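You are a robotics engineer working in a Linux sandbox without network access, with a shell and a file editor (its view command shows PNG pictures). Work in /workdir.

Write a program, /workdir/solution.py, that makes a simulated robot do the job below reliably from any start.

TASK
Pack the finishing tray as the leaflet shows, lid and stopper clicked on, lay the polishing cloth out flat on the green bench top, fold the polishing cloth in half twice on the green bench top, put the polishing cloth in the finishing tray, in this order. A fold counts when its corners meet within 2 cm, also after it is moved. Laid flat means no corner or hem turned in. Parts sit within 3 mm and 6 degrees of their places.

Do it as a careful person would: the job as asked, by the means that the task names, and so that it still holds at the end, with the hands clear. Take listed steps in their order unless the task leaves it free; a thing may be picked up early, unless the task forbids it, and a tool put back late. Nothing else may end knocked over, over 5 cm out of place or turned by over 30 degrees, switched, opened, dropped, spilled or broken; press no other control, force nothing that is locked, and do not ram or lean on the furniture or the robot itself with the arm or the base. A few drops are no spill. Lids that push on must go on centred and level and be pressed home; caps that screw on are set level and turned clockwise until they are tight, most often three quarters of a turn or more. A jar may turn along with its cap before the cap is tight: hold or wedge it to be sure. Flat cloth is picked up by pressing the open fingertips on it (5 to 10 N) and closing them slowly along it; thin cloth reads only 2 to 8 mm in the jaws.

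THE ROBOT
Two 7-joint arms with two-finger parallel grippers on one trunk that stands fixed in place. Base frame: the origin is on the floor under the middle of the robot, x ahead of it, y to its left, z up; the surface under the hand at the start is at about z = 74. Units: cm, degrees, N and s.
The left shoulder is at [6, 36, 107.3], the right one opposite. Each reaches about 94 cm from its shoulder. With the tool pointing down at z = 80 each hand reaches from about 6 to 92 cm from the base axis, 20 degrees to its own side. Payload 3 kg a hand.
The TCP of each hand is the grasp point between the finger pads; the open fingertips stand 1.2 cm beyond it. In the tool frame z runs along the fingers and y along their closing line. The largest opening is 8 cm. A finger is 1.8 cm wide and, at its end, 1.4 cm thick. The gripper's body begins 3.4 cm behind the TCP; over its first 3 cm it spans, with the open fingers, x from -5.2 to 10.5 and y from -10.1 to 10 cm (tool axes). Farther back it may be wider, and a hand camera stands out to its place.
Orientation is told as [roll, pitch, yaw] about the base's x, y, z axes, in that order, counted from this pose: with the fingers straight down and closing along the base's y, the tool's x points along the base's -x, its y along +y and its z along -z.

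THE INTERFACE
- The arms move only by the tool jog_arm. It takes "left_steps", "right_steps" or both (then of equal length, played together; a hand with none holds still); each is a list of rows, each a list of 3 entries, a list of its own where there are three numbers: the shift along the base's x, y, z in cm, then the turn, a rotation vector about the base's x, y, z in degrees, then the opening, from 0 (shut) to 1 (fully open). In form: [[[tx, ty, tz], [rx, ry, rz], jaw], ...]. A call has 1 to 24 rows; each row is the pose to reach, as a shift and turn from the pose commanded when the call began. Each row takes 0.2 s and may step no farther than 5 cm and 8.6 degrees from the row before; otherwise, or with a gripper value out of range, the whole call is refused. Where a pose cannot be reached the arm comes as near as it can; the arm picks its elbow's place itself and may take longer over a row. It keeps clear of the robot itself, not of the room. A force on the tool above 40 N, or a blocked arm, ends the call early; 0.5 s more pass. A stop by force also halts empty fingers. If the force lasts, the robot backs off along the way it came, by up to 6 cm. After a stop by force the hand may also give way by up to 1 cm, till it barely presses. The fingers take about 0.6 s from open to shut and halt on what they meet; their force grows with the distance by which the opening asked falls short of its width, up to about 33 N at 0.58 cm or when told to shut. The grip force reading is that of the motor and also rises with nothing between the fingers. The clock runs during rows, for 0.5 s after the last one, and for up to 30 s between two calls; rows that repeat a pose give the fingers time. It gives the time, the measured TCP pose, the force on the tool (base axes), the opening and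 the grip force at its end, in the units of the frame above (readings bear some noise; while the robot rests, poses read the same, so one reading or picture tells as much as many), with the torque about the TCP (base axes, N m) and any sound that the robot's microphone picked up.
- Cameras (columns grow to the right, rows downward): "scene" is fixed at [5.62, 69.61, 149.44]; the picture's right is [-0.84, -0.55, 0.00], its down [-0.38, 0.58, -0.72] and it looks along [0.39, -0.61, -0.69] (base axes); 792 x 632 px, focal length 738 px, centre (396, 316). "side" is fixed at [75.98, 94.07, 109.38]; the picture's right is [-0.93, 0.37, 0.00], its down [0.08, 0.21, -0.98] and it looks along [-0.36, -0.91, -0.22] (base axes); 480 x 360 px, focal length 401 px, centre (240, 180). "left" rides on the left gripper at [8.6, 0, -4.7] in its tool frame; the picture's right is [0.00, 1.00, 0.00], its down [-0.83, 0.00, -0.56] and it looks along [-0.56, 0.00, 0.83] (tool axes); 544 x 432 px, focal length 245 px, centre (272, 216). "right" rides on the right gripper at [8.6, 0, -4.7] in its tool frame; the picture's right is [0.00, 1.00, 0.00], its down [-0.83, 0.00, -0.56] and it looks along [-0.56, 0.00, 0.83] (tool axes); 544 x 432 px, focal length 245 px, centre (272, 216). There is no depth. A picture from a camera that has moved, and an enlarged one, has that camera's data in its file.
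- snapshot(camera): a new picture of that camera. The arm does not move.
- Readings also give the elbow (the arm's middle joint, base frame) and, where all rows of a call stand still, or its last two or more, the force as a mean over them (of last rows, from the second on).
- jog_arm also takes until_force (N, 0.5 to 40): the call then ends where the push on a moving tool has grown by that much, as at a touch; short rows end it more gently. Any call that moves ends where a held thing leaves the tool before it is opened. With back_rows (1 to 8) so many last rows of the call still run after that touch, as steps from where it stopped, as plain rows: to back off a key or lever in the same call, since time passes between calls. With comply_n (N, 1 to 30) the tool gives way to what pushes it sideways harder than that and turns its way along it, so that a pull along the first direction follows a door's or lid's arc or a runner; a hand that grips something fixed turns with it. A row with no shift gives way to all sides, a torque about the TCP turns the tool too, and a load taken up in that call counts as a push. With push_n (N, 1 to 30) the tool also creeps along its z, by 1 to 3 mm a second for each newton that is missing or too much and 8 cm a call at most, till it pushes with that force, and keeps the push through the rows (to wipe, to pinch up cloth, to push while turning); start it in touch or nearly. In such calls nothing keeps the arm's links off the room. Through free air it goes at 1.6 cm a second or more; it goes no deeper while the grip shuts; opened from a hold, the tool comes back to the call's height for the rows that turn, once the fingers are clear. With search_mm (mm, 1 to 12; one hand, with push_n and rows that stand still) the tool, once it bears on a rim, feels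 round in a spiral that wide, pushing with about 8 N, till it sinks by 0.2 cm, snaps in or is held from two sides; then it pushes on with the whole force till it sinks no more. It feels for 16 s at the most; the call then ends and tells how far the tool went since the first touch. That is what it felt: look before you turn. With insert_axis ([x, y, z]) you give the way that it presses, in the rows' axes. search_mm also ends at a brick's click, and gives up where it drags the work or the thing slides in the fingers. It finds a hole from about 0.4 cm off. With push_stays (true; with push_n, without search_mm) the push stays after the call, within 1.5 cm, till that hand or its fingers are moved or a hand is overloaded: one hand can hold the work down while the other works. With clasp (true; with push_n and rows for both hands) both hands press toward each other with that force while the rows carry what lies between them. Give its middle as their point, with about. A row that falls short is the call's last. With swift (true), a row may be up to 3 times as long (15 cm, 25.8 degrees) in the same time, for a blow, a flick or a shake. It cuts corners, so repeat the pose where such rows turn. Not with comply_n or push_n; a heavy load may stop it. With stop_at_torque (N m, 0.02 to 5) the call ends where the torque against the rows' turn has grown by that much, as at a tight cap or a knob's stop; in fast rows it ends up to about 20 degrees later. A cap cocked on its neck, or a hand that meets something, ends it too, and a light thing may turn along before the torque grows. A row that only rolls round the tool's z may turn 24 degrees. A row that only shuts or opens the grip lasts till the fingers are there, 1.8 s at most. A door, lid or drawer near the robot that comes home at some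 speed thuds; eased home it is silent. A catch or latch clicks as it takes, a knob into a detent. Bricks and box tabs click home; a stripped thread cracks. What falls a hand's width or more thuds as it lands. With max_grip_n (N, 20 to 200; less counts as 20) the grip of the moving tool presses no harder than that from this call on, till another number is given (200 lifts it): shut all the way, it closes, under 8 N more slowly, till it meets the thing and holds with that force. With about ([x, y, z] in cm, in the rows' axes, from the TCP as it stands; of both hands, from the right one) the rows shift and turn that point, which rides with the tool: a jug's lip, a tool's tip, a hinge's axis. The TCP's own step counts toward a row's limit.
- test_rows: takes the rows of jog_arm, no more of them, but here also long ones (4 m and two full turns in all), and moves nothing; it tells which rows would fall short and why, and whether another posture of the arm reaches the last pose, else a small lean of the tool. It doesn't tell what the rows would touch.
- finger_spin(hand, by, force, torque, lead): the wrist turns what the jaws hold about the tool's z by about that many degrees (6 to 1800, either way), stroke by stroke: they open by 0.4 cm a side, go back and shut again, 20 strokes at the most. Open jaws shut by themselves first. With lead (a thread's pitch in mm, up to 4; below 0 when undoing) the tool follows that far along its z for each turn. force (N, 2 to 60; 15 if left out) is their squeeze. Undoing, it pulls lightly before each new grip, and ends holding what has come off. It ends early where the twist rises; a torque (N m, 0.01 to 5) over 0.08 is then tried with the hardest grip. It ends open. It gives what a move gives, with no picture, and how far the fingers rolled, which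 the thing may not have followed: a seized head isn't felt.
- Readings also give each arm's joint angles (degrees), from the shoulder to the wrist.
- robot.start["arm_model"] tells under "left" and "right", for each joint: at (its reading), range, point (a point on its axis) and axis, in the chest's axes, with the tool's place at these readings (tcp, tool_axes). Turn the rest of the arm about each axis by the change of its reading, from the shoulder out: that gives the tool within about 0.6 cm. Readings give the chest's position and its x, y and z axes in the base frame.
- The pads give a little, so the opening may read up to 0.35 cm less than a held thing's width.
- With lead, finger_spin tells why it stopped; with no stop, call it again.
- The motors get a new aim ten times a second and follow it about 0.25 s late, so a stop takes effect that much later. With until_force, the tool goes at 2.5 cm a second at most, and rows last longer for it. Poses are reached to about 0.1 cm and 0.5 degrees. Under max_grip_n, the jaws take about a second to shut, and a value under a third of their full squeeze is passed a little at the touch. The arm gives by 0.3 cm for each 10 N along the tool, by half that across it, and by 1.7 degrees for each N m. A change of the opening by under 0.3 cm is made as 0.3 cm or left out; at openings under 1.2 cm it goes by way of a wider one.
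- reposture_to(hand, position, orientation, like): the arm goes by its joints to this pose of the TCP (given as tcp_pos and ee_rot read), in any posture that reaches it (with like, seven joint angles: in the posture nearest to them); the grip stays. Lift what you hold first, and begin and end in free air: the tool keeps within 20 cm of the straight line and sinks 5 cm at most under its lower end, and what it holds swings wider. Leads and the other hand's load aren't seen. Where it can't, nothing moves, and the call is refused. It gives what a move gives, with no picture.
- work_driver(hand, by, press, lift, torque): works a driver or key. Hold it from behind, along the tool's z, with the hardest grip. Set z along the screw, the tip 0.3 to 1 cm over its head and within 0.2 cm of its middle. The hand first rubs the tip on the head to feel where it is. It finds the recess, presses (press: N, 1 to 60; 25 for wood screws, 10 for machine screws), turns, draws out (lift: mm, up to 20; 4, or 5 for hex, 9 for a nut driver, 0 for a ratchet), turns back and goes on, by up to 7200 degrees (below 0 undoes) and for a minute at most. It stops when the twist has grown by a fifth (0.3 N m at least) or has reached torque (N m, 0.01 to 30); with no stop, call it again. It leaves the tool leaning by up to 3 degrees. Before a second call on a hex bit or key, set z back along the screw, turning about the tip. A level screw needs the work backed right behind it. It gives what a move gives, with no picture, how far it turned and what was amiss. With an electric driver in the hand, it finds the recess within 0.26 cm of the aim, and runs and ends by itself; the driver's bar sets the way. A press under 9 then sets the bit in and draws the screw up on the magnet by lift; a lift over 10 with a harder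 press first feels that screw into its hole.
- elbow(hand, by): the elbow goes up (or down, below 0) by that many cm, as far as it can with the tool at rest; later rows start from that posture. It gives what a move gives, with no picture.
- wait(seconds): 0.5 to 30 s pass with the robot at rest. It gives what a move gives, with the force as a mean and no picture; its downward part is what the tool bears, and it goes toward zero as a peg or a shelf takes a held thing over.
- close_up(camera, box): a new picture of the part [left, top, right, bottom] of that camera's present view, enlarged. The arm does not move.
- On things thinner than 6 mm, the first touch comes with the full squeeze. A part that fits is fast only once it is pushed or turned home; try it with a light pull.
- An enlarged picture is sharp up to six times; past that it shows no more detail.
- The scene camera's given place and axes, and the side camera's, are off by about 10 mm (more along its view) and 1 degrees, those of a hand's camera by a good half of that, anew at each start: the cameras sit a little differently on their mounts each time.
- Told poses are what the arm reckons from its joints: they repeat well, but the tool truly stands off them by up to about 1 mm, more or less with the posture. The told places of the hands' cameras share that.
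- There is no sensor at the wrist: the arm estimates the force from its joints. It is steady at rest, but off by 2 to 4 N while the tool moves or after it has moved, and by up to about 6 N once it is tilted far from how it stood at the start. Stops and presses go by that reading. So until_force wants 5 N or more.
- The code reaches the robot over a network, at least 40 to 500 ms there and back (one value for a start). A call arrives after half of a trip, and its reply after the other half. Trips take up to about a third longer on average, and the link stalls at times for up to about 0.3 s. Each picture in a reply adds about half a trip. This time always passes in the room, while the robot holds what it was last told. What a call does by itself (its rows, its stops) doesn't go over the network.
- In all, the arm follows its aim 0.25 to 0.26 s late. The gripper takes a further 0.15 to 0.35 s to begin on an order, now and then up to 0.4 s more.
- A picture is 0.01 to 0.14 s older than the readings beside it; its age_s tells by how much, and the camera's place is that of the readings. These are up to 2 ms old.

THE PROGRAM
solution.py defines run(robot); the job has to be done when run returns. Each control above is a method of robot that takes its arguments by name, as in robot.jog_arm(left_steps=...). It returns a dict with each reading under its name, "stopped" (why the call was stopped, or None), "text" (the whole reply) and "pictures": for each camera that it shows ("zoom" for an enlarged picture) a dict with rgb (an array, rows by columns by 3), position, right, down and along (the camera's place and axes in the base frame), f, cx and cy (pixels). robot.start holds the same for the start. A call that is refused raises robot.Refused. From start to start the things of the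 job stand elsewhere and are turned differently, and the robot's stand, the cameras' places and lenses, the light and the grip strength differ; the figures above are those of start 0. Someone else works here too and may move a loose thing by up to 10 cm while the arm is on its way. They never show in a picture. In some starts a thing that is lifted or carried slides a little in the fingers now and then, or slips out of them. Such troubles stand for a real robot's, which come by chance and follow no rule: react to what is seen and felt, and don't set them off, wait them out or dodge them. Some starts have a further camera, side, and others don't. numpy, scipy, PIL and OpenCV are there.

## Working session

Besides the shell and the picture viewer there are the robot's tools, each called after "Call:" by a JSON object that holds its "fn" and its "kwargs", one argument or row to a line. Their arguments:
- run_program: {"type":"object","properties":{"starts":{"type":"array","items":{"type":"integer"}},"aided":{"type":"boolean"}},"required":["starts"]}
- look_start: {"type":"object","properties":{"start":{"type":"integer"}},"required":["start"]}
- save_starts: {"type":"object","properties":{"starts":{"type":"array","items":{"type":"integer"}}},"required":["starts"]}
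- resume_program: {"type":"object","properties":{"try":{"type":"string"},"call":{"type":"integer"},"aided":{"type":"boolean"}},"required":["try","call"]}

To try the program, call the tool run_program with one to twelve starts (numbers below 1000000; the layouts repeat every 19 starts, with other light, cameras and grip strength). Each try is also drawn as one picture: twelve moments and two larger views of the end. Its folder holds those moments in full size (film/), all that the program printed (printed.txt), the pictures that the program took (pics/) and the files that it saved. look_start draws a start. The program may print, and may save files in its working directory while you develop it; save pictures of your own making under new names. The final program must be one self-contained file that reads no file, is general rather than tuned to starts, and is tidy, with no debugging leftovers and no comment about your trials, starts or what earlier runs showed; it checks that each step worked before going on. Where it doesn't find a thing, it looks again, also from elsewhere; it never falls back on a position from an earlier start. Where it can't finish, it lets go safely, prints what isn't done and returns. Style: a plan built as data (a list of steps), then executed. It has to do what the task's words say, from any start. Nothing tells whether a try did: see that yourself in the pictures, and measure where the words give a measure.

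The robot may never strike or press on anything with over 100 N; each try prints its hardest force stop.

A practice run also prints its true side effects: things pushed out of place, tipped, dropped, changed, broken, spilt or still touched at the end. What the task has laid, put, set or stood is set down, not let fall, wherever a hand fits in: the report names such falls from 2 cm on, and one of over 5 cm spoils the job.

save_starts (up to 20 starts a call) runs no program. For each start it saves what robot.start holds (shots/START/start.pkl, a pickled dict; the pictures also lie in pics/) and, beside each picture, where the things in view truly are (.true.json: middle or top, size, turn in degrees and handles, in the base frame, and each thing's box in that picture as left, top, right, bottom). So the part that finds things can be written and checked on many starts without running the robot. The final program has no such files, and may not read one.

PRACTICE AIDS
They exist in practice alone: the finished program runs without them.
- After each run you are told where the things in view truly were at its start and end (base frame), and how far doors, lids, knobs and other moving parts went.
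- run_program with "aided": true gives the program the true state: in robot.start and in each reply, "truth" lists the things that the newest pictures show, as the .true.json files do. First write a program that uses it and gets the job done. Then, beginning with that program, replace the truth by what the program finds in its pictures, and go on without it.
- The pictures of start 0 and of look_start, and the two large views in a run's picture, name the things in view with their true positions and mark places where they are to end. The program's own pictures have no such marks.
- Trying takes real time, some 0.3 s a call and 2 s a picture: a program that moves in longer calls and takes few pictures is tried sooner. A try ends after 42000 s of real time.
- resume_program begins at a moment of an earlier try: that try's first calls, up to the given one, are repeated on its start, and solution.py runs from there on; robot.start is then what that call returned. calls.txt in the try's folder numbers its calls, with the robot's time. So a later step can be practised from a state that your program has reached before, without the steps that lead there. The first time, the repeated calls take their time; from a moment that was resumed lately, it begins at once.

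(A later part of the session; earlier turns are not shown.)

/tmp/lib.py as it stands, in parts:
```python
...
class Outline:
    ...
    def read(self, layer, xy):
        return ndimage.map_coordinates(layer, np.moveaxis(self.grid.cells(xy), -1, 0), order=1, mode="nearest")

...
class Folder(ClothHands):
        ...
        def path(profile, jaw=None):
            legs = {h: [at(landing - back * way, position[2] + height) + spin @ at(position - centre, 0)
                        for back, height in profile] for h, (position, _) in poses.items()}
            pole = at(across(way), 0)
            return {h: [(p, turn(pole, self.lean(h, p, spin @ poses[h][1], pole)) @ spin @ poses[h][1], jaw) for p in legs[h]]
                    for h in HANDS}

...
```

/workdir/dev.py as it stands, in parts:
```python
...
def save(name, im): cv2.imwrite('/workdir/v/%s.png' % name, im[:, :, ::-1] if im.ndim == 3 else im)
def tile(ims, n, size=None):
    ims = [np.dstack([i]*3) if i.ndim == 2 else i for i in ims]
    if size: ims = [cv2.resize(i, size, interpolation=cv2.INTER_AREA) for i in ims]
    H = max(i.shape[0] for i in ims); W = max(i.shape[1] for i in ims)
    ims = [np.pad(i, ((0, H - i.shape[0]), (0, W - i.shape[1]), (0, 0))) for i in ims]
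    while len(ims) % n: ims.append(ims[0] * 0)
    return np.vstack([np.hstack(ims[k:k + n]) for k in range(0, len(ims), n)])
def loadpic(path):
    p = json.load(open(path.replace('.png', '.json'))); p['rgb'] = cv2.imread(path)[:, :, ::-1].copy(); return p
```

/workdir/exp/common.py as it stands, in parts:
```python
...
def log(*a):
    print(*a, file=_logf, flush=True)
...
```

```bash
cd /workdir; grep -n -E "^[a-z]|TROUBLE" runs/040_start0/log.txt | cut -c1-250 | head -50; echo; grep -n -E "^[a-z]|TROUBLE" runs/040_start7/log.txt | cut -c1-250 | head -70
```

```text
14:tray Place(foot=array([ 46.99, -42.92,  74.  ]), yaw=np.float64(-0.04632939918687739), tilt=0.0, score=np.float64(0.23476368646175733))
17:measured wax tin Place(foot=array([37.03, 35.8 , 74.  ]), yaw=np.float64(0.0), tilt=0, score=np.float64(0.3303902218943492)) {'centre': [37.1, 35.8, 76.0], 'yaw': -122.0, 'tilt': 0, 'foot_top_z': [74.0, 78.0]}
21:inhand taken wax tin [-0.12 -0.03  0.03] tilt 0 w 5.12
24:slid wax tin [-1.1   0.    0.36] 2.6 0.26
25:inhand held wax tin [-0.01  0.08  0.01] tilt 0 w 5.12
30:measured wax tin Place(foot=array([47.45, -5.84, 74.  ]), yaw=np.float64(0.0), tilt=0, score=np.float64(0.3215716025729398)) {'centre': [47.5, -5.9, 76.0], 'yaw': 171.0, 'tilt': 0, 'foot_top_z': [74.0, 78.0]}
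34:inhand taken wax tin [-0.01 -0.04 -0.  ] tilt 0 w 5.12
36:slid wax tin [-0.1 -0.   0.1] -0.4 0.36
37:inhand held wax tin [ 0.05 -0.06 -0.01] tilt 0 w 5.12
42:wax tin short 0.0 
46:tray Place(foot=array([ 46.99, -42.93,  74.  ]), yaw=np.float64(0.08099330392756696), tilt=0.0, score=np.float64(0.19867607799463557))
47:sighted wax tin [-0.02  0.03  0.  ] 0.36 0.95 {'centre': [58.1, -35.4, 77.2], 'yaw': 146.0, 'tilt': 0, 'foot_top_z': [75.2, 79.2]}
49:tray Place(foot=array([ 46.97, -42.96,  74.  ]), yaw=np.float64(0.08099330392756696), tilt=0.0, score=np.float64(0.2057044307589315))
51:measured wax tin lid Place(foot=array([38.92, 20.82, 74.  ]), yaw=np.float64(0.0), tilt=0, score=np.float64(0.4104904959145993)) {'centre': [39.0, 20.8, 74.6], 'yaw': 173.0, 'tilt': 0, 'foot_top_z': [74.0, 75.3]}
55:inhand taken wax tin lid [-0.07 -0.03 -0.05] tilt 0 w 5.68
58:slid wax tin lid [-0.11  0.    0.05] -1.4 0.38
59:inhand held wax tin lid [-0.02 -0.08 -0.06] tilt 0 w 5.68
63:wax tin lid short 0.05 
69:wax tin lid pressed -0.01 snap
72:tray Place(foot=array([ 46.9 , -43.13,  74.  ]), yaw=np.float64(-0.7183103322908891), tilt=0.0, score=np.float64(0.18692286649624515))
73:sighted wax tin lid [-0.04 -0.1   0.  ] 0.35 0.94 {'centre': [58.1, -35.9, 79.0], 'yaw': 152.0, 'tilt': 0, 'foot_top_z': [78.3, 79.6]}
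75:tray Place(foot=array([ 46.9 , -43.14,  74.  ]), yaw=np.float64(-0.7466042663163213), tilt=0.0, score=np.float64(0.23799765586484287))
78:measured teak oil bottle Place(foot=array([62.5 , 32.45, 74.  ]), yaw=np.float64(0.0), tilt=0, score=np.float64(0.3761703222526014)) {'centre': [62.5, 32.5, 78.1], 'yaw': 125.0, 'tilt': 0, 'foot_top_z': [74.0, 82.2]}
82:inhand taken teak oil bottle [ 0.04  0.07 -0.01] tilt 0 w 3.52
85:slid teak oil bottle [-0.14  0.    0.06] 2.3 0.4
86:inhand held teak oil bottle [-0.06  0.05 -0.01] tilt 0 w 3.52
93:measured teak oil bottle Place(foot=array([47.38, -5.79, 74.  ]), yaw=np.float64(0.0), tilt=0, score=np.float64(0.36360760166371187)) {'centre': [47.4, -5.9, 78.1], 'yaw': 159.0, 'tilt': 0, 'foot_top_z': [74.0, 82.2]}
97:inhand taken teak oil bottle [-0.02 -0.01  0.  ] tilt 0 w 3.44
100:slid teak oil bottle [0.13 0.   1.29] 4.1 0.29
101:inhand held teak oil bottle [-0.08 -0.1  -0.01] tilt 0 w 3.44
104:teak oil bottle short -1.18 
106:TROUBLE the teak oil bottle does not go into its place
109:slid teak oil bottle [-1.32 -0.   -0.08] -18.5 0.23
110:inhand held teak oil bottle [ 0.11 -0.02 -1.31] tilt 4 w 3.44
115:tray Place(foot=array([ 46.89, -43.15,  74.  ]), yaw=np.float64(-0.8173391013799014), tilt=0.0, score=np.float64(0.24185251135330715))
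116:sighted teak oil bottle [-0.13  0.01  0.  ] 0.23 0.0 {'centre': [47.5, -6.0, 78.1], 'yaw': 113.0, 'tilt': 0, 'foot_top_z': [74.0, 82.2]}
118:measured teak oil bottle Place(foot=array([47.41, -5.97, 74.  ]), yaw=np.float64(0.0), tilt=0, score=np.float64(0.36909447520865807)) {'centre': [47.5, -6.0, 78.1], 'yaw': 113.0, 'tilt': 0, 'foot_top_z': [74.0, 82.2]}
122:inhand taken teak oil bottle [-0.02 -0.09 -0.  ] tilt 0 w 3.52
125:slid teak oil bottle [0.06 0.   1.53] 2.0 0.27
126:inhand held teak oil bottle [ 0.04 -0.06 -0.04] tilt 0 w 3.52
130:teak oil bottle short -1.32 
132:TROUBLE the teak oil bottle does not go into its place
135:slid teak oil bottle [-1.23 -0.   -0.43] -16.9 0.23
136:inhand held teak oil bottle [ 0.06  0.01 -1.51] tilt 2 w 3.52
141:tray Place(foot=array([ 46.9 , -43.13,  74.  ]), yaw=np.float64(-0.8173391013799014), tilt=0.0, score=np.float64(0.2419034389594052))
142:sighted teak oil bottle [ 0.12 -0.13  0.  ] 0.22 0.0 {'centre': [47.4, -6.0, 78.1], 'yaw': 67.0, 'tilt': 0, 'foot_top_z': [74.0, 82.2]}
144:measured teak oil bottle Place(foot=array([47.27, -5.97, 74.  ]), yaw=np.float64(0.0), tilt=0, score=np.float64(0.36457741402512445)) {'centre': [47.4, -6.0, 78.1], 'yaw': 67.0, 'tilt': 0, 'foot_top_z': [74.0, 82.2]}
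148:inhand taken teak oil bottle [-0.01 -0.03 -0.  ] tilt 0 w 3.44
151:slid teak oil bottle [ 0.1  -0.    1.58] 3.1 0.27
152:inhand held teak oil bottle [-0.02 -0.13  0.01] tilt 0 w 3.44

14:tray Place(foot=array([ 37.01, -43.12,  74.  ]), yaw=np.float64(0.04841576958108837), tilt=0.0, score=np.float64(0.2522996356904168))
17:measured wax tin Place(foot=array([29.29, -3.58, 74.  ]), yaw=np.float64(0.0), tilt=0, score=np.float64(0.3608694598595851)) {'centre': [29.3, -3.5, 76.0], 'yaw': -31.0, 'tilt': 0, 'foot_top_z': [74.0, 78.0]}
21:inhand taken wax tin [ 0.01 -0.03 -0.  ] tilt 0 w 5.21
23:slid wax tin [-0.07  0.    0.08] -0.4 0.43
24:inhand held wax tin [ 0.05 -0.03  0.04] tilt 0 w 5.21
27:wax tin short -0.01 
31:tray Place(foot=array([ 36.99, -43.13,  74.  ]), yaw=np.float64(0.21817937373368082), tilt=0.0, score=np.float64(0.2145528637374304))
32:sighted wax tin [-0.02  0.03  0.  ] 0.41 0.96 {'centre': [48.1, -35.4, 77.2], 'yaw': -65.0, 'tilt': 0, 'foot_top_z': [75.2, 79.2]}
34:tray Place(foot=array([ 36.97, -43.18,  74.  ]), yaw=np.float64(0.41623691191170537), tilt=0.0, score=np.float64(0.2219745887449768))
36:measured wax tin lid Place(foot=array([26.76, 17.36, 74.  ]), yaw=np.float64(0.0), tilt=0, score=np.float64(0.41952564858320124)) {'centre': [26.8, 17.4, 74.6], 'yaw': 5.0, 'tilt': 0, 'foot_top_z': [74.0, 75.3]}
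40:inhand taken wax tin lid [-0.04  0.07 -0.05] tilt 0 w 5.67
43:slid wax tin lid [-0.04 -0.   -0.  ] -0.9 0.4
44:inhand held wax tin lid [-0.01  0.05  0.03] tilt 0 w 5.67
49:wax tin lid short 0.11 
55:wax tin lid pressed -0.02 snap
58:tray Place(foot=array([ 37.01, -43.17,  74.  ]), yaw=np.float64(0.3172081428226931), tilt=0.0, score=np.float64(0.21292078767451308))
59:sighted wax tin lid [0.07 0.02 0.  ] 0.37 0.96 {'centre': [48.1, -35.5, 79.0], 'yaw': 7.0, 'tilt': 0, 'foot_top_z': [78.3, 79.6]}
61:tray Place(foot=array([ 37.01, -43.16,  74.  ]), yaw=np.float64(0.28891420879726104), tilt=0.0, score=np.float64(0.24870684740401125))
64:measured teak oil bottle Place(foot=array([46.22, 30.6 , 74.  ]), yaw=np.float64(0.0), tilt=0, score=np.float64(0.35457105371876035)) {'centre': [46.2, 30.6, 78.1], 'yaw': -26.0, 'tilt': 0, 'foot_top_z': [74.0, 82.2]}
68:inhand taken teak oil bottle [ 0.02 -0.01 -0.  ] tilt 0 w 3.44
71:slid teak oil bottle [ 0.1  -0.    0.25] 18.7 0.35
72:inhand held teak oil bottle [0.04 0.   0.02] tilt 0 w 3.42
79:measured teak oil bottle Place(foot=array([ 30.05, -14.18,  74.  ]), yaw=np.float64(0.0), tilt=0, score=np.float64(0.38477553378357177)) {'centre': [30.0, -14.1, 78.1], 'yaw': -38.0, 'tilt': 0, 'foot_top_z': [74.0, 82.2]}
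83:inhand taken teak oil bottle [-0.03  0.01  0.  ] tilt 0 w 3.44
86:slid teak oil bottle [1.09 0.   0.22] 18.0 0.36
87:inhand held teak oil bottle [-0.02  0.05 -0.05] tilt 0 w 3.44
90:teak oil bottle short 0.69 
94:tray Place(foot=array([ 37.01, -43.17,  74.  ]), yaw=np.float64(0.260620274771829), tilt=0.0, score=np.float64(0.21191179732831975))
95:sighted teak oil bottle [ 0.71 -0.34  0.  ] 0.19 0.54 {'centre': [44.8, -43.7, 78.6], 'yaw': -90.0, 'tilt': 90, 'foot_top_z': [76.3, 80.9]}
96:TROUBLE the teak oil bottle does not sit in its place
98:tray Place(foot=array([ 36.95, -43.17,  74.  ]), yaw=np.float64(0.28184072529090304), tilt=0.0, score=np.float64(0.20901424864024007))
99:sighted teak oil bottle [ 0.77 -0.32  0.  ] 0.19 0.54 {'centre': [44.8, -43.7, 78.6], 'yaw': -90.0, 'tilt': 90, 'foot_top_z': [76.3, 80.9]}
105:measured teak oil bottle Place(foot=array([ 48.83, -43.73,  78.65]), yaw=np.float64(179.81226041090267), tilt=90, score=np.float64(0.35997313103718553)) {'centre': [44.8, -43.7, 78.6], 'yaw': -90.0, 'tilt': 90, 'foot_top_z': [76.3, 80.9]}
107:measured teak oil bottle Place(foot=array([ 48.88, -43.74,  78.65]), yaw=np.float64(179.81226041090267), tilt=90, score=np.float64(0.36585645155457797)) {'centre': [44.8, -43.7, 78.6], 'yaw': -90.0, 'tilt': 90, 'foot_top_z': [76.3, 80.9]}
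111:inhand taken teak oil bottle [-0.02  0.02  0.05] tilt 90 w 3.42
114:slid teak oil bottle [-0.03 -0.    0.16] 0.1 0.38
115:inhand held teak oil bottle [ 0.05 -0.03  0.09] tilt 90 w 3.42
123:measured teak oil bottle Place(foot=array([ 26.16, -12.69,  75.85]), yaw=np.float64(340.4942498616642), tilt=90, score=np.float64(0.28213771049285674)) {'centre': [30.0, -14.0, 75.8], 'yaw': 70.0, 'tilt': 90, 'foot_top_z': [73.5, 78.1]}
127:inhand taken teak oil bottle [0.1  0.04 0.15] tilt 90 w 1.93
129:slid teak oil bottle [-0.45 -0.    0.55] -12.0 0.32
130:inhand held teak oil bottle [0.05 0.05 0.11] tilt 1 w 1.93
140:measured teak oil bottle Place(foot=array([ 30.08, -14.  ,  74.  ]), yaw=np.float64(0.0), tilt=0, score=np.float64(0.3793632573950567)) {'centre': [30.0, -14.0, 78.1], 'yaw': 85.0, 'tilt': 0, 'foot_top_z': [74.0, 82.2]}
144:inhand taken teak oil bottle [-0.01 -0.01 -0.  ] tilt 0 w 3.49
147:slid teak oil bottle [ 1.   -0.    0.28] 18.3 0.34
148:inhand held teak oil bottle [ 0.07  0.02 -0.06] tilt 0 w 3.49
151:teak oil bottle short 0.58 
155:tray Place(foot=array([ 36.99, -43.2 ,  74.  ]), yaw=np.float64(0.25354679126547097), tilt=0.0, score=np.float64(0.21990129988557763))
156:sighted teak oil bottle [0.49 0.15 0.  ] 0.21 0.76 {'centre': [46.5, -43.4, 78.7], 'yaw': 65.0, 'tilt': 62, 'foot_top_z': [74.4, 82.9]}
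157:TROUBLE the teak oil bottle does not sit in its place
159:tray Place(foot=array([ 36.97, -43.19,  74.  ]), yaw=np.float64(0.267693758278187), tilt=0.0, score=np.float64(0.2173607059922032))
160:sighted teak oil bottle [0.51 0.19 0.  ] 0.21 0.75 {'centre': [46.5, -43.4, 78.7], 'yaw': 65.0, 'tilt': 62, 'foot_top_z': [74.4, 82.9]}
166:measured teak oil bottle Place(foot=array([ 50.86, -43.53,  78.65]), yaw=np.float64(179.1786392976992), tilt=90, score=np.float64(0.280425058224854)) {'centre': [46.5, -43.4, 78.7], 'yaw': 65.0, 'tilt': 62, 'foot_top_z': [74.4, 82.9]}
170:inhand taken teak oil bottle [ 0.26 -0.01 -0.05] tilt 62 w 3.42
173:slid teak oil bottle [-1.71  0.    2.1 ] 15.7 0.22
174:inhand held teak oil bottle [ 0.3  -0.06 -0.01] tilt 62 w 3.4
185:measured teak oil bottle Place(foot=array([ 25.91, -12.5 ,  75.85]), yaw=np.float64(340.82279414258454), tilt=90, score=np.float64(0.2810529256489006)) {'centre': [29.7, -13.8, 75.8], 'yaw': -110.0, 'tilt': 90, 'foot_top_z': [73.2, 78.4]}
189:inhand taken teak oil bottle [ 0.18 -0.08  0.22] tilt 90 w 1.91
191:slid teak oil bottle [-0.46 -0.    0.74] -15.0 0.32
192:inhand held teak oil bottle [ 0.17 -0.02  0.21] tilt 0 w 1.91
202:measured teak oil bottle Place(foot=array([ 30.1 , -14.14,  74.  ]), yaw=np.float64(0.0), tilt=0, score=np.float64(0.3816335941039649)) {'centre': [30.0, -14.1, 78.1], 'yaw': -155.0, 'tilt': 0, 'foot_top_z': [74.0, 82.2]}
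206:inhand taken teak oil bottle [-0.02  0.05  0.  ] tilt 0 w 3.49
209:slid teak oil bottle [1.01 0.   0.3 ] 18.3 0.35
210:inhand held teak oil bottle [ 0.05  0.04 -0.01] tilt 0 w 3.49
213:teak oil bottle short 0.58 
217:tray Place(foot=array([ 37.03, -43.17,  74.  ]), yaw=np.float64(0.23232634074639685), tilt=0.0, score=np.float64(0.2203114744271885))
218:sighted teak oil bottle [0.46 0.14 0.  ] 0.19 0.75 {'centre': [46.5, -43.4, 78.7], 'yaw': 151.0, 'tilt': 61, 'foot_top_z': [74.7, 82.7]}
219:TROUBLE the teak oil bottle does not sit in its place
221:tray Place(foot=array([ 37.  , -43.15,  74.  ]), yaw=np.float64(0.18281195620189072), tilt=0.0, score=np.float64(0.2265152749085646))
222:sighted teak oil bottle [0.53 0.18 0.  ] 0.2 0.74 {'centre': [46.5, -43.4, 78.7], 'yaw': 151.0, 'tilt': 61, 'foot_top_z': [74.7, 82.7]}
228:measured teak oil bottle Place(foot=array([ 50.84, -43.58,  78.65]), yaw=np.float64(179.13170440042487), tilt=90, score=np.float64(0.27947480879680264)) {'centre': [46.5, -43.4, 78.7], 'yaw': 151.0, 'tilt': 61, 'foot_top_z': [74.7, 82.7]}
```

```bash
cd /workdir && grep -h -B1 "inhand held" runs/03[78]_start*/log.txt | grep -v "^--" | paste - - | awk '{print}' | python3 -c "
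import sys,re
import numpy as np
for l in sys.stdin:
    m=re.findall(r'\[([^\]]*)\]',l)
    try:
        v=np.array(m[-1].split(),float)
    except: continue
    if np.abs(v).max()>0.25: print(l.strip()[:200])
"; ls runs/040_start0/pics | head -60; cat dev.py
```

```text
slid wax tin lid [-0.64 -0.   -1.28] -17.4 0.24	inhand held wax tin lid [-0.31  0.07 -1.5 ] tilt 60 w 5.73
slid wax tin [ 0.89 -0.    1.01] 0.7 0.33	inhand held wax tin [0.86 0.01 0.98] tilt 0 w 5.0
slid wax tin [ 1.97 -0.    0.43] 20.5 0.22	inhand held wax tin [1.97 0.07 0.37] tilt 39 w 5.0
slid wax tin [-0.33 -0.    0.29] 8.1 0.22	inhand held wax tin [ 2.25  0.04 -0.18] tilt 57 w 5.03
slid wax tin lid [-1.13  0.   -1.21] -8.9 0.22	inhand held wax tin lid [-0.57 -0.01 -1.74] tilt 50 w 5.69
slid wax tin lid [ 0.45 -0.   -0.32] 21.6 0.27	inhand held wax tin lid [-0.   -0.01 -0.3 ] tilt 25 w 5.68
slid wax tin lid [-1.11 -0.    1.37] -3.3 0.25	inhand held wax tin lid [-0.32 -0.04 -1.51] tilt 0 w 5.77
slid wax tin lid [-0.98  0.   -0.64] 6.2 0.17	inhand held wax tin lid [-0.21  0.03 -1.92] tilt 37 w 5.7
000_left.json
000_left.png
000_right.json
000_right.png
000_scene.json
000_scene.png
000_side.json
000_side.png
002_left.json
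002_left.png
003_right.json
003_right.png
005_left.json
005_left.png
006_right.json
006_right.png
009_left.json
009_left.png
010_right.json
010_right.png
012_left.json
012_left.png
013_right.json
013_right.png
015_left.json
015_left.png
016_right.json
016_right.png
019_left.json
019_left.png
020_right.json
020_right.png
022_left.json
022_left.png
023_right.json
023_right.png
026_left.json
026_left.png
027_right.json
027_right.png
032_left.json
032_left.png
033_right.json
033_right.png
035_left.json
035_left.png
036_right.json
036_right.png
040_right.json
040_right.png
041_zoom.json
041_zoom.png
045_zoom.json
045_zoom.png
047_zoom.json
047_zoom.png
051_zoom.json
051_zoom.png
055_zoom.json
055_zoom.png
import glob, pickle, json, sys, os
_src = "".join(open(f).read() for f in sorted(glob.glob('/workdir/src/[a-y]_*.py')))
open('/tmp/lib.py','w').write(_src); sys.path.insert(0,'/tmp'); from lib import *
np.set_printoptions(precision=2, suppress=True, linewidth=160)
def save(name, im): cv2.imwrite('/workdir/v/%s.png' % name, im[:, :, ::-1] if im.ndim == 3 else im)
def tile(ims, n, size=None):
    ims = [np.dstack([i]*3) if i.ndim == 2 else i for i in ims]
    if size: ims = [cv2.resize(i, size, interpolation=cv2.INTER_AREA) for i in ims]
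    H = max(i.shape[0] for i in ims); W = max(i.shape[1] for i in ims)
    ims = [np.pad(i, ((0, H - i.shape[0]), (0, W - i.shape[1]), (0, 0))) for i in ims]
    while len(ims) % n: ims.append(ims[0] * 0)
    return np.vstack([np.hstack(ims[k:k + n]) for k in range(0, len(ims), n)])
def loadpic(path):
    p = json.load(open(path.replace('.png', '.json'))); p['rgb'] = cv2.imread(path)[:, :, ::-1].copy(); return p
```

```bash
cd /workdir && python3 - <<'E'
import re,glob
import numpy as np
for f in sorted(glob.glob('runs/03[78]_start*/log.txt')):
    L=open(f).read().split('\n')
    for k,l in enumerate(L):
        if l.startswith('inhand held'):
            v=np.array(re.findall(r'\[([^\]]*)\]',l)[0].split(),float)
            if np.abs(v).max()>0.25:
                print(f)
                for j in range(max(0,k-6),k+1): print('   ',L[j][:170])
E
```

```text
runs/038_start14/log.txt
    TROUBLE the wax tin lid does not click on
    #85  t=200 (5s) r [60.67, -23.11, 78.94] [0, 0, -12] w5.73 F[-1.1, -3.3, 0.9] e-2 stopped in row 11 (right hand): the force on the tool passed its limit at 8 
    #86  t=202 (3s) r [60.72, -23.06, 99.89] [1, 0, -12] w5.73 F[0.0, -0.7, 0.7] e-1  
    #87 reposture_to t=205 (2s) r [54.04, -10.1, 100.02] [0, 0, -20] w5.73 F[-1.3, -0.4, 0.0] e-1  
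    #88  t=207 (3s) r [53.98, -9.86, 76.73] [0, 0, -20] w5.73 F[-0.2, -1.4, -0.5] e-3  
    slid wax tin lid [-0.64 -0.   -1.28] -17.4 0.24
    inhand held wax tin lid [-0.31  0.07 -1.5 ] tilt 60 w 5.73
runs/038_start3/log.txt
    #38  t=81 (1s) r [41.31, 6.09, 77.89] [0, 0, 30] w7.21 F[0.9, -0.8, 0.2] e3  
    #39  t=83 (1s) r [41.3, 6.1, 77.91] [0, 0, 30] w5.08 F[1.0, -0.4, 0.6] e3  
    inhand taken wax tin [0.05 0.04 0.  ] tilt 0 w 5.08
    #41  t=87 (4s) r [54.87, -13.14, 78.92] [0, 0, 14] w5.00 F[-0.2, 0.0, -0.5] e1  
    #42  t=90 (3s) r [67.11, -30.52, 85.79] [0, 0, 0] w5.00 F[0.1, -1.0, -0.5] e-0  
    slid wax tin [ 0.89 -0.    1.01] 0.7 0.33
    inhand held wax tin [0.86 0.01 0.98] tilt 0 w 5.0
runs/038_start3/log.txt
    #47  t=97 (1s) r [63.28, -30.45, 81.39] [0, 0, 0] w5.00 F[5.1, 0.3, 7.5] e-0  
    #48  t=98 (2s) r [63.4, -30.46, 81.19] [0, 0, 0] w5.00 F[0.9, -0.7, -1.1] e-0 stopped in row 3 (right hand): TOUCH was asked; the commanded pose now lies 
    #49  t=116 (22s) r [64.25, -29.97, 80.48] [0, 1, -1] w5.00 F[0.1, -0.5, 6.9] e-0  {'the right tool went since': [0.65, 0.51, -0.54]}
    wax tin short 1.37
    #50  t=118 (2s) r [67.1, -30.55, 85.49] [0, 0, 0] w5.00 F[0.8, 0.1, -0.4] e-0  
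    slid wax tin [ 1.97 -0.    0.43] 20.5 0.22
    inhand held wax tin [1.97 0.07 0.37] tilt 39 w 5.0
runs/038_start3/log.txt
    #55  t=125 (1s) r [62.96, -30.22, 81.34] [0, 0, -1] w5.00 F[-0.2, -0.5, -1.8] e-0  
    #56  t=127 (2s) r [63.01, -30.22, 80.88] [0, 0, -1] w5.00 F[1.4, -1.2, -1.3] e-0 stopped in row 4 (right hand): TOUCH was asked; the commanded pose now lies 
    #57  t=140 (18s) r [63.51, -30.64, 79.95] [0, 3, 2] w5.03 F[-0.7, -0.9, -0.1] e0 stopped in row 4 (right hand): it sank and bears again, or is held from two {'the right t
    wax tin short 0.84
    #58  t=143 (3s) r [66.9, -30.06, 85.82] [0, 0, 0] w5.03 F[0.6, -0.1, -1.4] e-0  
    slid wax tin [-0.33 -0.    0.29] 8.1 0.22
    inhand held wax tin [ 2.25  0.04 -0.18] tilt 57 w 5.03
runs/038_start5/log.txt
    TROUBLE the wax tin lid does not click on
    #108  t=206 (5s) r [54.81, -16.76, 78.68] [0, -1, -12] w5.70 F[-3.6, 1.6, 1.3] e-3 stopped in row 11 (right hand): the force on the tool passed its limit at 8 
    #109  t=208 (2s) r [55.1, -17.38, 100.0] [0, 0, -12] w5.69 F[-1.3, -0.4, 1.6] e-0  
    #110 reposture_to t=209 (2s) r [48.05, -3.97, 99.96] [0, 0, -20] w5.69 F[-0.9, -0.6, 1.1] e-0  
    #111  t=211 (2s) r [47.96, -3.99, 76.76] [0, 0, -20] w5.69 F[-1.2, -0.2, 0.6] e-1  
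    slid wax tin lid [-1.13  0.   -1.21] -8.9 0.22
    inhand held wax tin lid [-0.57 -0.01 -1.74] tilt 50 w 5.69
runs/038_start5/log.txt
    slid wax tin lid [ 0. -0. -0.] -0.8 0.47
    inhand held wax tin lid [ 0.04 -0.01 -0.02] tilt 0 w 5.67
    tray Place(foot=array([ 58.09, -28.32,  74.  ]), yaw=np.float64(-18.23867536656274), tilt=0.0, score=np.float64(0.08281701189883442))
    TROUBLE the tray is not where it was
    #126  t=234 (9s) r [47.97, -3.98, 76.55] [0, 0, -20] w5.68 F[-0.9, -0.8, 1.6] e-1  
    slid wax tin lid [ 0.45 -0.   -0.32] 21.6 0.27
    inhand held wax tin lid [-0.   -0.01 -0.3 ] tilt 25 w 5.68
runs/038_start8/log.txt
    TROUBLE the wax tin lid does not click on
    #172  t=413 (5s) r [53.89, -30.63, 78.68] [-1, 0, -13] w5.73 F[-0.3, -0.8, 1.3] e1 stopped in row 9 (right hand): the force on the tool passed its limit at 51 {'heard': '
    #173  t=415 (4s) r [53.98, -30.73, 99.9] [-1, 0, -13] w5.73 F[-0.1, 0.1, -1.0] e-0  
    #174 reposture_to t=418 (4s) r [47.12, -6.09, 100.0] [0, 0, -20] w5.73 F[0.9, 0.3, -2.6] e-0  
    #175  t=420 (3s) r [47.11, -5.85, 77.07] [0, 0, -20] w5.77 F[-2.2, -1.1, 11.0] e3  
    slid wax tin lid [-1.11 -0.    1.37] -3.3 0.25
    inhand held wax tin lid [-0.32 -0.04 -1.51] tilt 0 w 5.77
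runs/038_start9/log.txt
    TROUBLE the wax tin lid does not click on
    #87  t=184 (5s) r [46.22, -14.55, 78.13] [0, 0, -13] w5.70 F[2.6, 0.5, -0.3] e3 stopped in row 11 (right hand): the force on the tool passed its limit at 4 
    #88  t=186 (2s) r [46.23, -14.72, 99.92] [0, 0, -13] w5.70 F[0.5, 0.1, -0.3] e-2  
    #89 reposture_to t=188 (1s) r [41.97, -3.97, 100.06] [0, 0, -20] w5.70 F[-0.4, -0.9, 0.9] e-2  
    #90  t=189 (2s) r [41.9, -4.06, 76.66] [0, 0, -20] w5.70 F[1.2, -0.2, 0.5] e4  
    slid wax tin lid [-0.98  0.   -0.64] 6.2 0.17
    inhand held wax tin lid [-0.21  0.03 -1.92] tilt 37 w 5.7
```

```bash
cd /workdir && cat > t12.py <<'E'
from dev import *
import re
def pairs(run):
    """(part, ref picture, held picture, true slide) from a run's log"""
    L=open(run+'/log.txt').read().split('\n'); n=0; ref=None; out=[]
    pics=sorted(glob.glob(run+'/pics/*_zoom.png')); nums=[int(os.path.basename(p)[:3]) for p in pics]
    for l in L:
        if l.startswith('#'): n=int(l.split()[0][1:])
        if l.startswith('inhand'):
            name=re.match(r'inhand \w+ (.*?) \[',l).group(1); v=np.array(re.findall(r'\[([^\]]*)\]',l)[0].split(),float)
            tilt=float(l.split('tilt ')[1].split()[0])
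            p=[q for q,k in zip(pics,nums) if k==n+1]
            if not p: continue
            if 'taken' in l: ref=p[0]
            else: out.append((name,ref,p[0],v,tilt))
    return out
if __name__=='__main__':
    P=pairs('runs/040_start0')[:5]+pairs('runs/038_start3')[:2]+pairs('runs/038_start7')
    print([(p[0],p[1][-12:],p[2][-12:]) for p in P])
    ims=[]
    for p in P[:15]: ims+=[loadpic(p[1])['rgb'],loadpic(p[2])['rgb']]
    save('a',tile(ims,6,(326,259)))
E
python3 t12.py
```

```text
Traceback (most recent call last):
  File "/workdir/t12.py", line 19, in <module>
    print([(p[0],p[1][-12:],p[2][-12:]) for p in P])
                 ~~~~^^^^^^
TypeError: 'NoneType' object is not subscriptable
```

View /workdir/v/a.png

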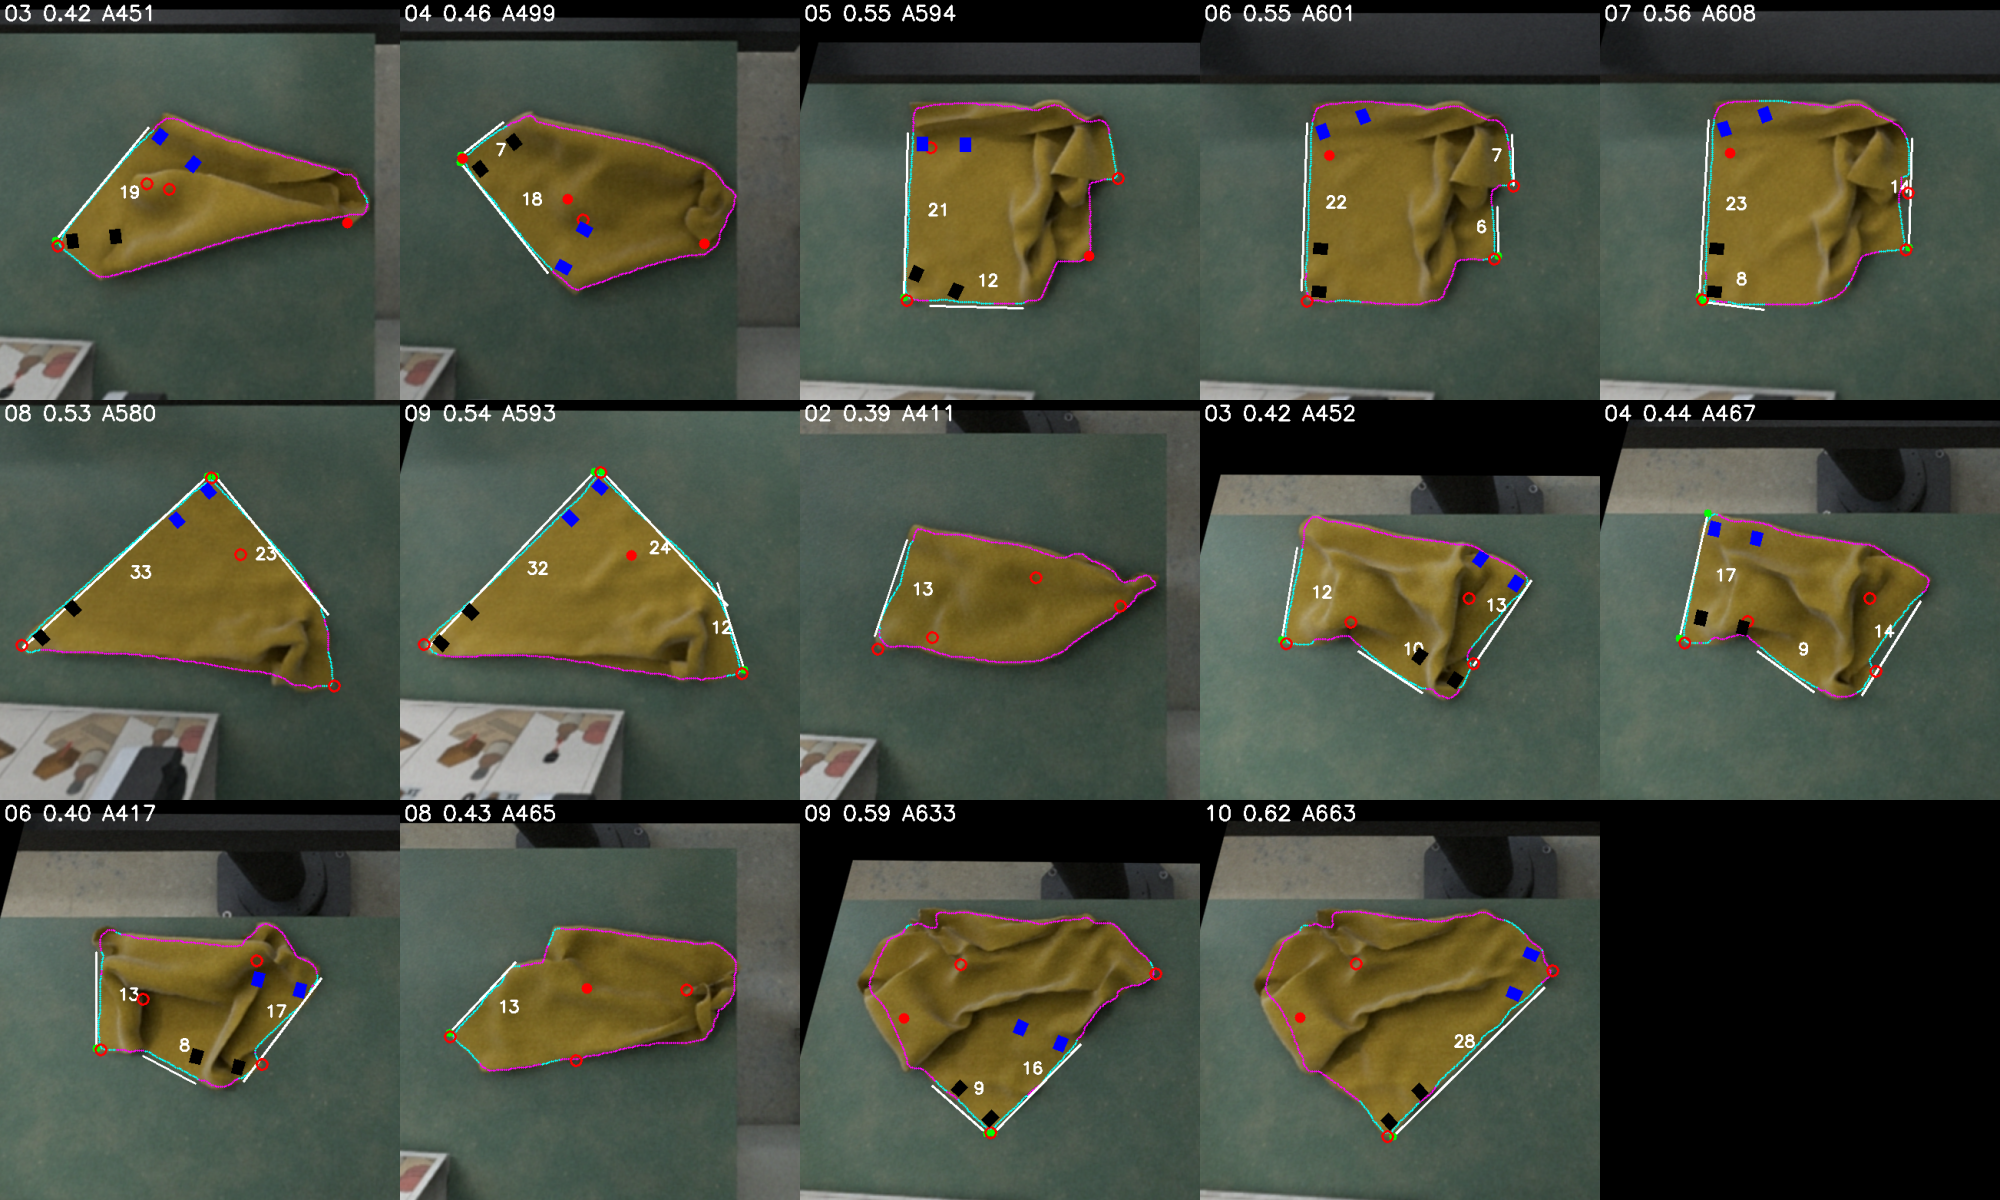

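```bash
cd /workdir && sed -n 36,50p runs/040_start0/calls.txt; cat runs/040_start0/pics/047_zoom.json; python3 - <<'E'
s=open('/workdir/t12.py').read()
s=s.replace("""nums=[int(os.path.basename(p)[:3]) for p in pics]""","""nums=[int(l.split()[0]) for l in open(run+'/calls.txt') if 'close_up' in l]
    calls={int(l.split()[0]):l.split()[3] for l in open(run+'/calls.txt')}
    moves=[k for k in calls if calls[k] not in ('snapshot','close_up','test_rows')]""")
open('/workdir/t12.py','w').write(s)
E
grep -c . runs/040_start0/calls.txt; grep -c "^#" runs/040_start0/log.txt; sed -n 12,26p runs/040_start0/log.txt | cut -c1-150
```

```text
36 62.9 s jog_arm
37 67.7 s jog_arm
38 67.8 s close_up
39 70.0 s jog_arm
40 70.0 s close_up
41 72.0 s jog_arm
42 74.1 s jog_arm
43 74.2 s close_up
44 77.5 s jog_arm
45 80.4 s jog_arm
46 80.5 s close_up
47 82.6 s jog_arm
48 83.6 s jog_arm
49 85.2 s jog_arm
50 87.8 s jog_arm
{"position": [30.47, 28.9, 83.19], "right": [-0.7259, 0.6878, 0.0039], "down": [0.4508, 0.4714, 0.758], "along": [0.5195, 0.552, -0.6522], "f": 459.0, "cx": 270.1, "cy": 187.9, "age_s": 0.03}200
128
#30  t=42 (1s) l [45.97, 27.1, 111.98] [0, 28, 0] w8.00 F[-1.6, 1.3, -1.2] e0 r [46.03, -26.98, 112.01] [0, 28, 0] w8.00 F[1.7, 1.5, -1.6] e-0  
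#33  t=60 (9s) r [62.01, -35.41, 88.17] [0, 0, 0] w8.00 F[-0.1, -0.4, 0.4] e-0  
tray Place(foot=array([ 46.99, -42.92,  74.  ]), yaw=np.float64(-0.04632939918687739), tilt=0.0, score=np.float64(0.23476368646175733))
#36  t=63 (1s) l [38.0, 58.06, 116.02] [0, 0, 0] w8.00 F[-0.2, -0.4, 0.0] e10  
#37  t=68 (3s) r [39.74, 38.66, 87.05] [0, -15, 47] w8.00 F[1.1, 0.3, 1.0] e3  
measured wax tin Place(foot=array([37.03, 35.8 , 74.  ]), yaw=np.float64(0.0), tilt=0, score=np.float64(0.3303902218943492)) {'centre': [37.1, 35.8, 7
#39  t=70 (1s) r [37.08, 35.78, 80.91] [0, -15, 46] w7.20 F[-0.3, -0.3, 0.7] e3  
#41  t=72 (1s) r [36.97, 35.83, 77.47] [0, -15, 47] w7.20 F[-0.3, -0.3, 1.7] e3  
#42  t=74 (1s) r [36.97, 35.83, 77.45] [0, -15, 47] w5.12 F[-0.2, -0.3, 1.6] e3  
inhand taken wax tin [-0.12 -0.03  0.03] tilt 0 w 5.12
#44  t=78 (3s) r [36.32, 13.47, 80.15] [0, -15, 13] w5.12 F[-1.1, -0.4, 0.1] e0  
#45  t=80 (3s) r [47.34, -6.06, 78.86] [0, -15, -20] w5.12 F[-0.5, -0.8, -0.1] e-3  
slid wax tin [-1.1   0.    0.36] 2.6 0.26
inhand held wax tin [-0.01  0.08  0.01] tilt 0 w 5.12
#47  t=83 (2s) r [47.36, -5.94, 77.41] [0, -15, -20] w5.12 F[0.4, 0.0, 0.3] e-3 stopped in row 7 (right hand): TOUCH was asked; the commanded pose now
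```

```bash
cd /workdir && python3 t12.py
```

```text
[('wax tin', '051_zoom.png', '055_zoom.png'), ('wax tin', '067_zoom.png', '069_zoom.png'), ('wax tin lid', '091_zoom.png', '095_zoom.png'), ('teak oil bottle', '122_zoom.png', '125_zoom.png'), ('teak oil bottle', '140_zoom.png', '143_zoom.png'), ('wax tin', '049_zoom.png', '053_zoom.png'), ('wax tin', '049_zoom.png', '063_zoom.png'), ('wax tin', '046_zoom.png', '049_zoom.png'), ('wax tin lid', '069_zoom.png', '073_zoom.png'), ('wax tin lid', '069_zoom.png', '084_zoom.png'), ('wax tin lid', '069_zoom.png', '095_zoom.png'), ('wax tin lid', '069_zoom.png', '106_zoom.png'), ('wax tin lid', '117_zoom.png', '120_zoom.png'), ('wax tin lid', '117_zoom.png', '130_zoom.png'), ('wax tin lid', '117_zoom.png', '140_zoom.png'), ('wax tin lid', '117_zoom.png', '149_zoom.png'), ('wax tin lid', '160_zoom.png', '162_zoom.png'), ('wax tin lid', '160_zoom.png', '172_zoom.png'), ('wax tin lid', '160_zoom.png', '180_zoom.png'), ('wax tin lid', '160_zoom.png', '188_zoom.png'), ('wax tin lid', '198_zoom.png', '201_zoom.png'), ('wax tin lid', '198_zoom.png', '209_zoom.png'), ('wax tin lid', '198_zoom.png', '218_zoom.png'), ('teak oil bottle', '241_zoom.png', '244_zoom.png'), ('teak oil bottle', '257_zoom.png', '259_zoom.png'), ('bottle stopper', '274_zoom.png', '277_zoom.png'), ('cork rubbing block', '295_zoom.png', '298_zoom.png')]
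```

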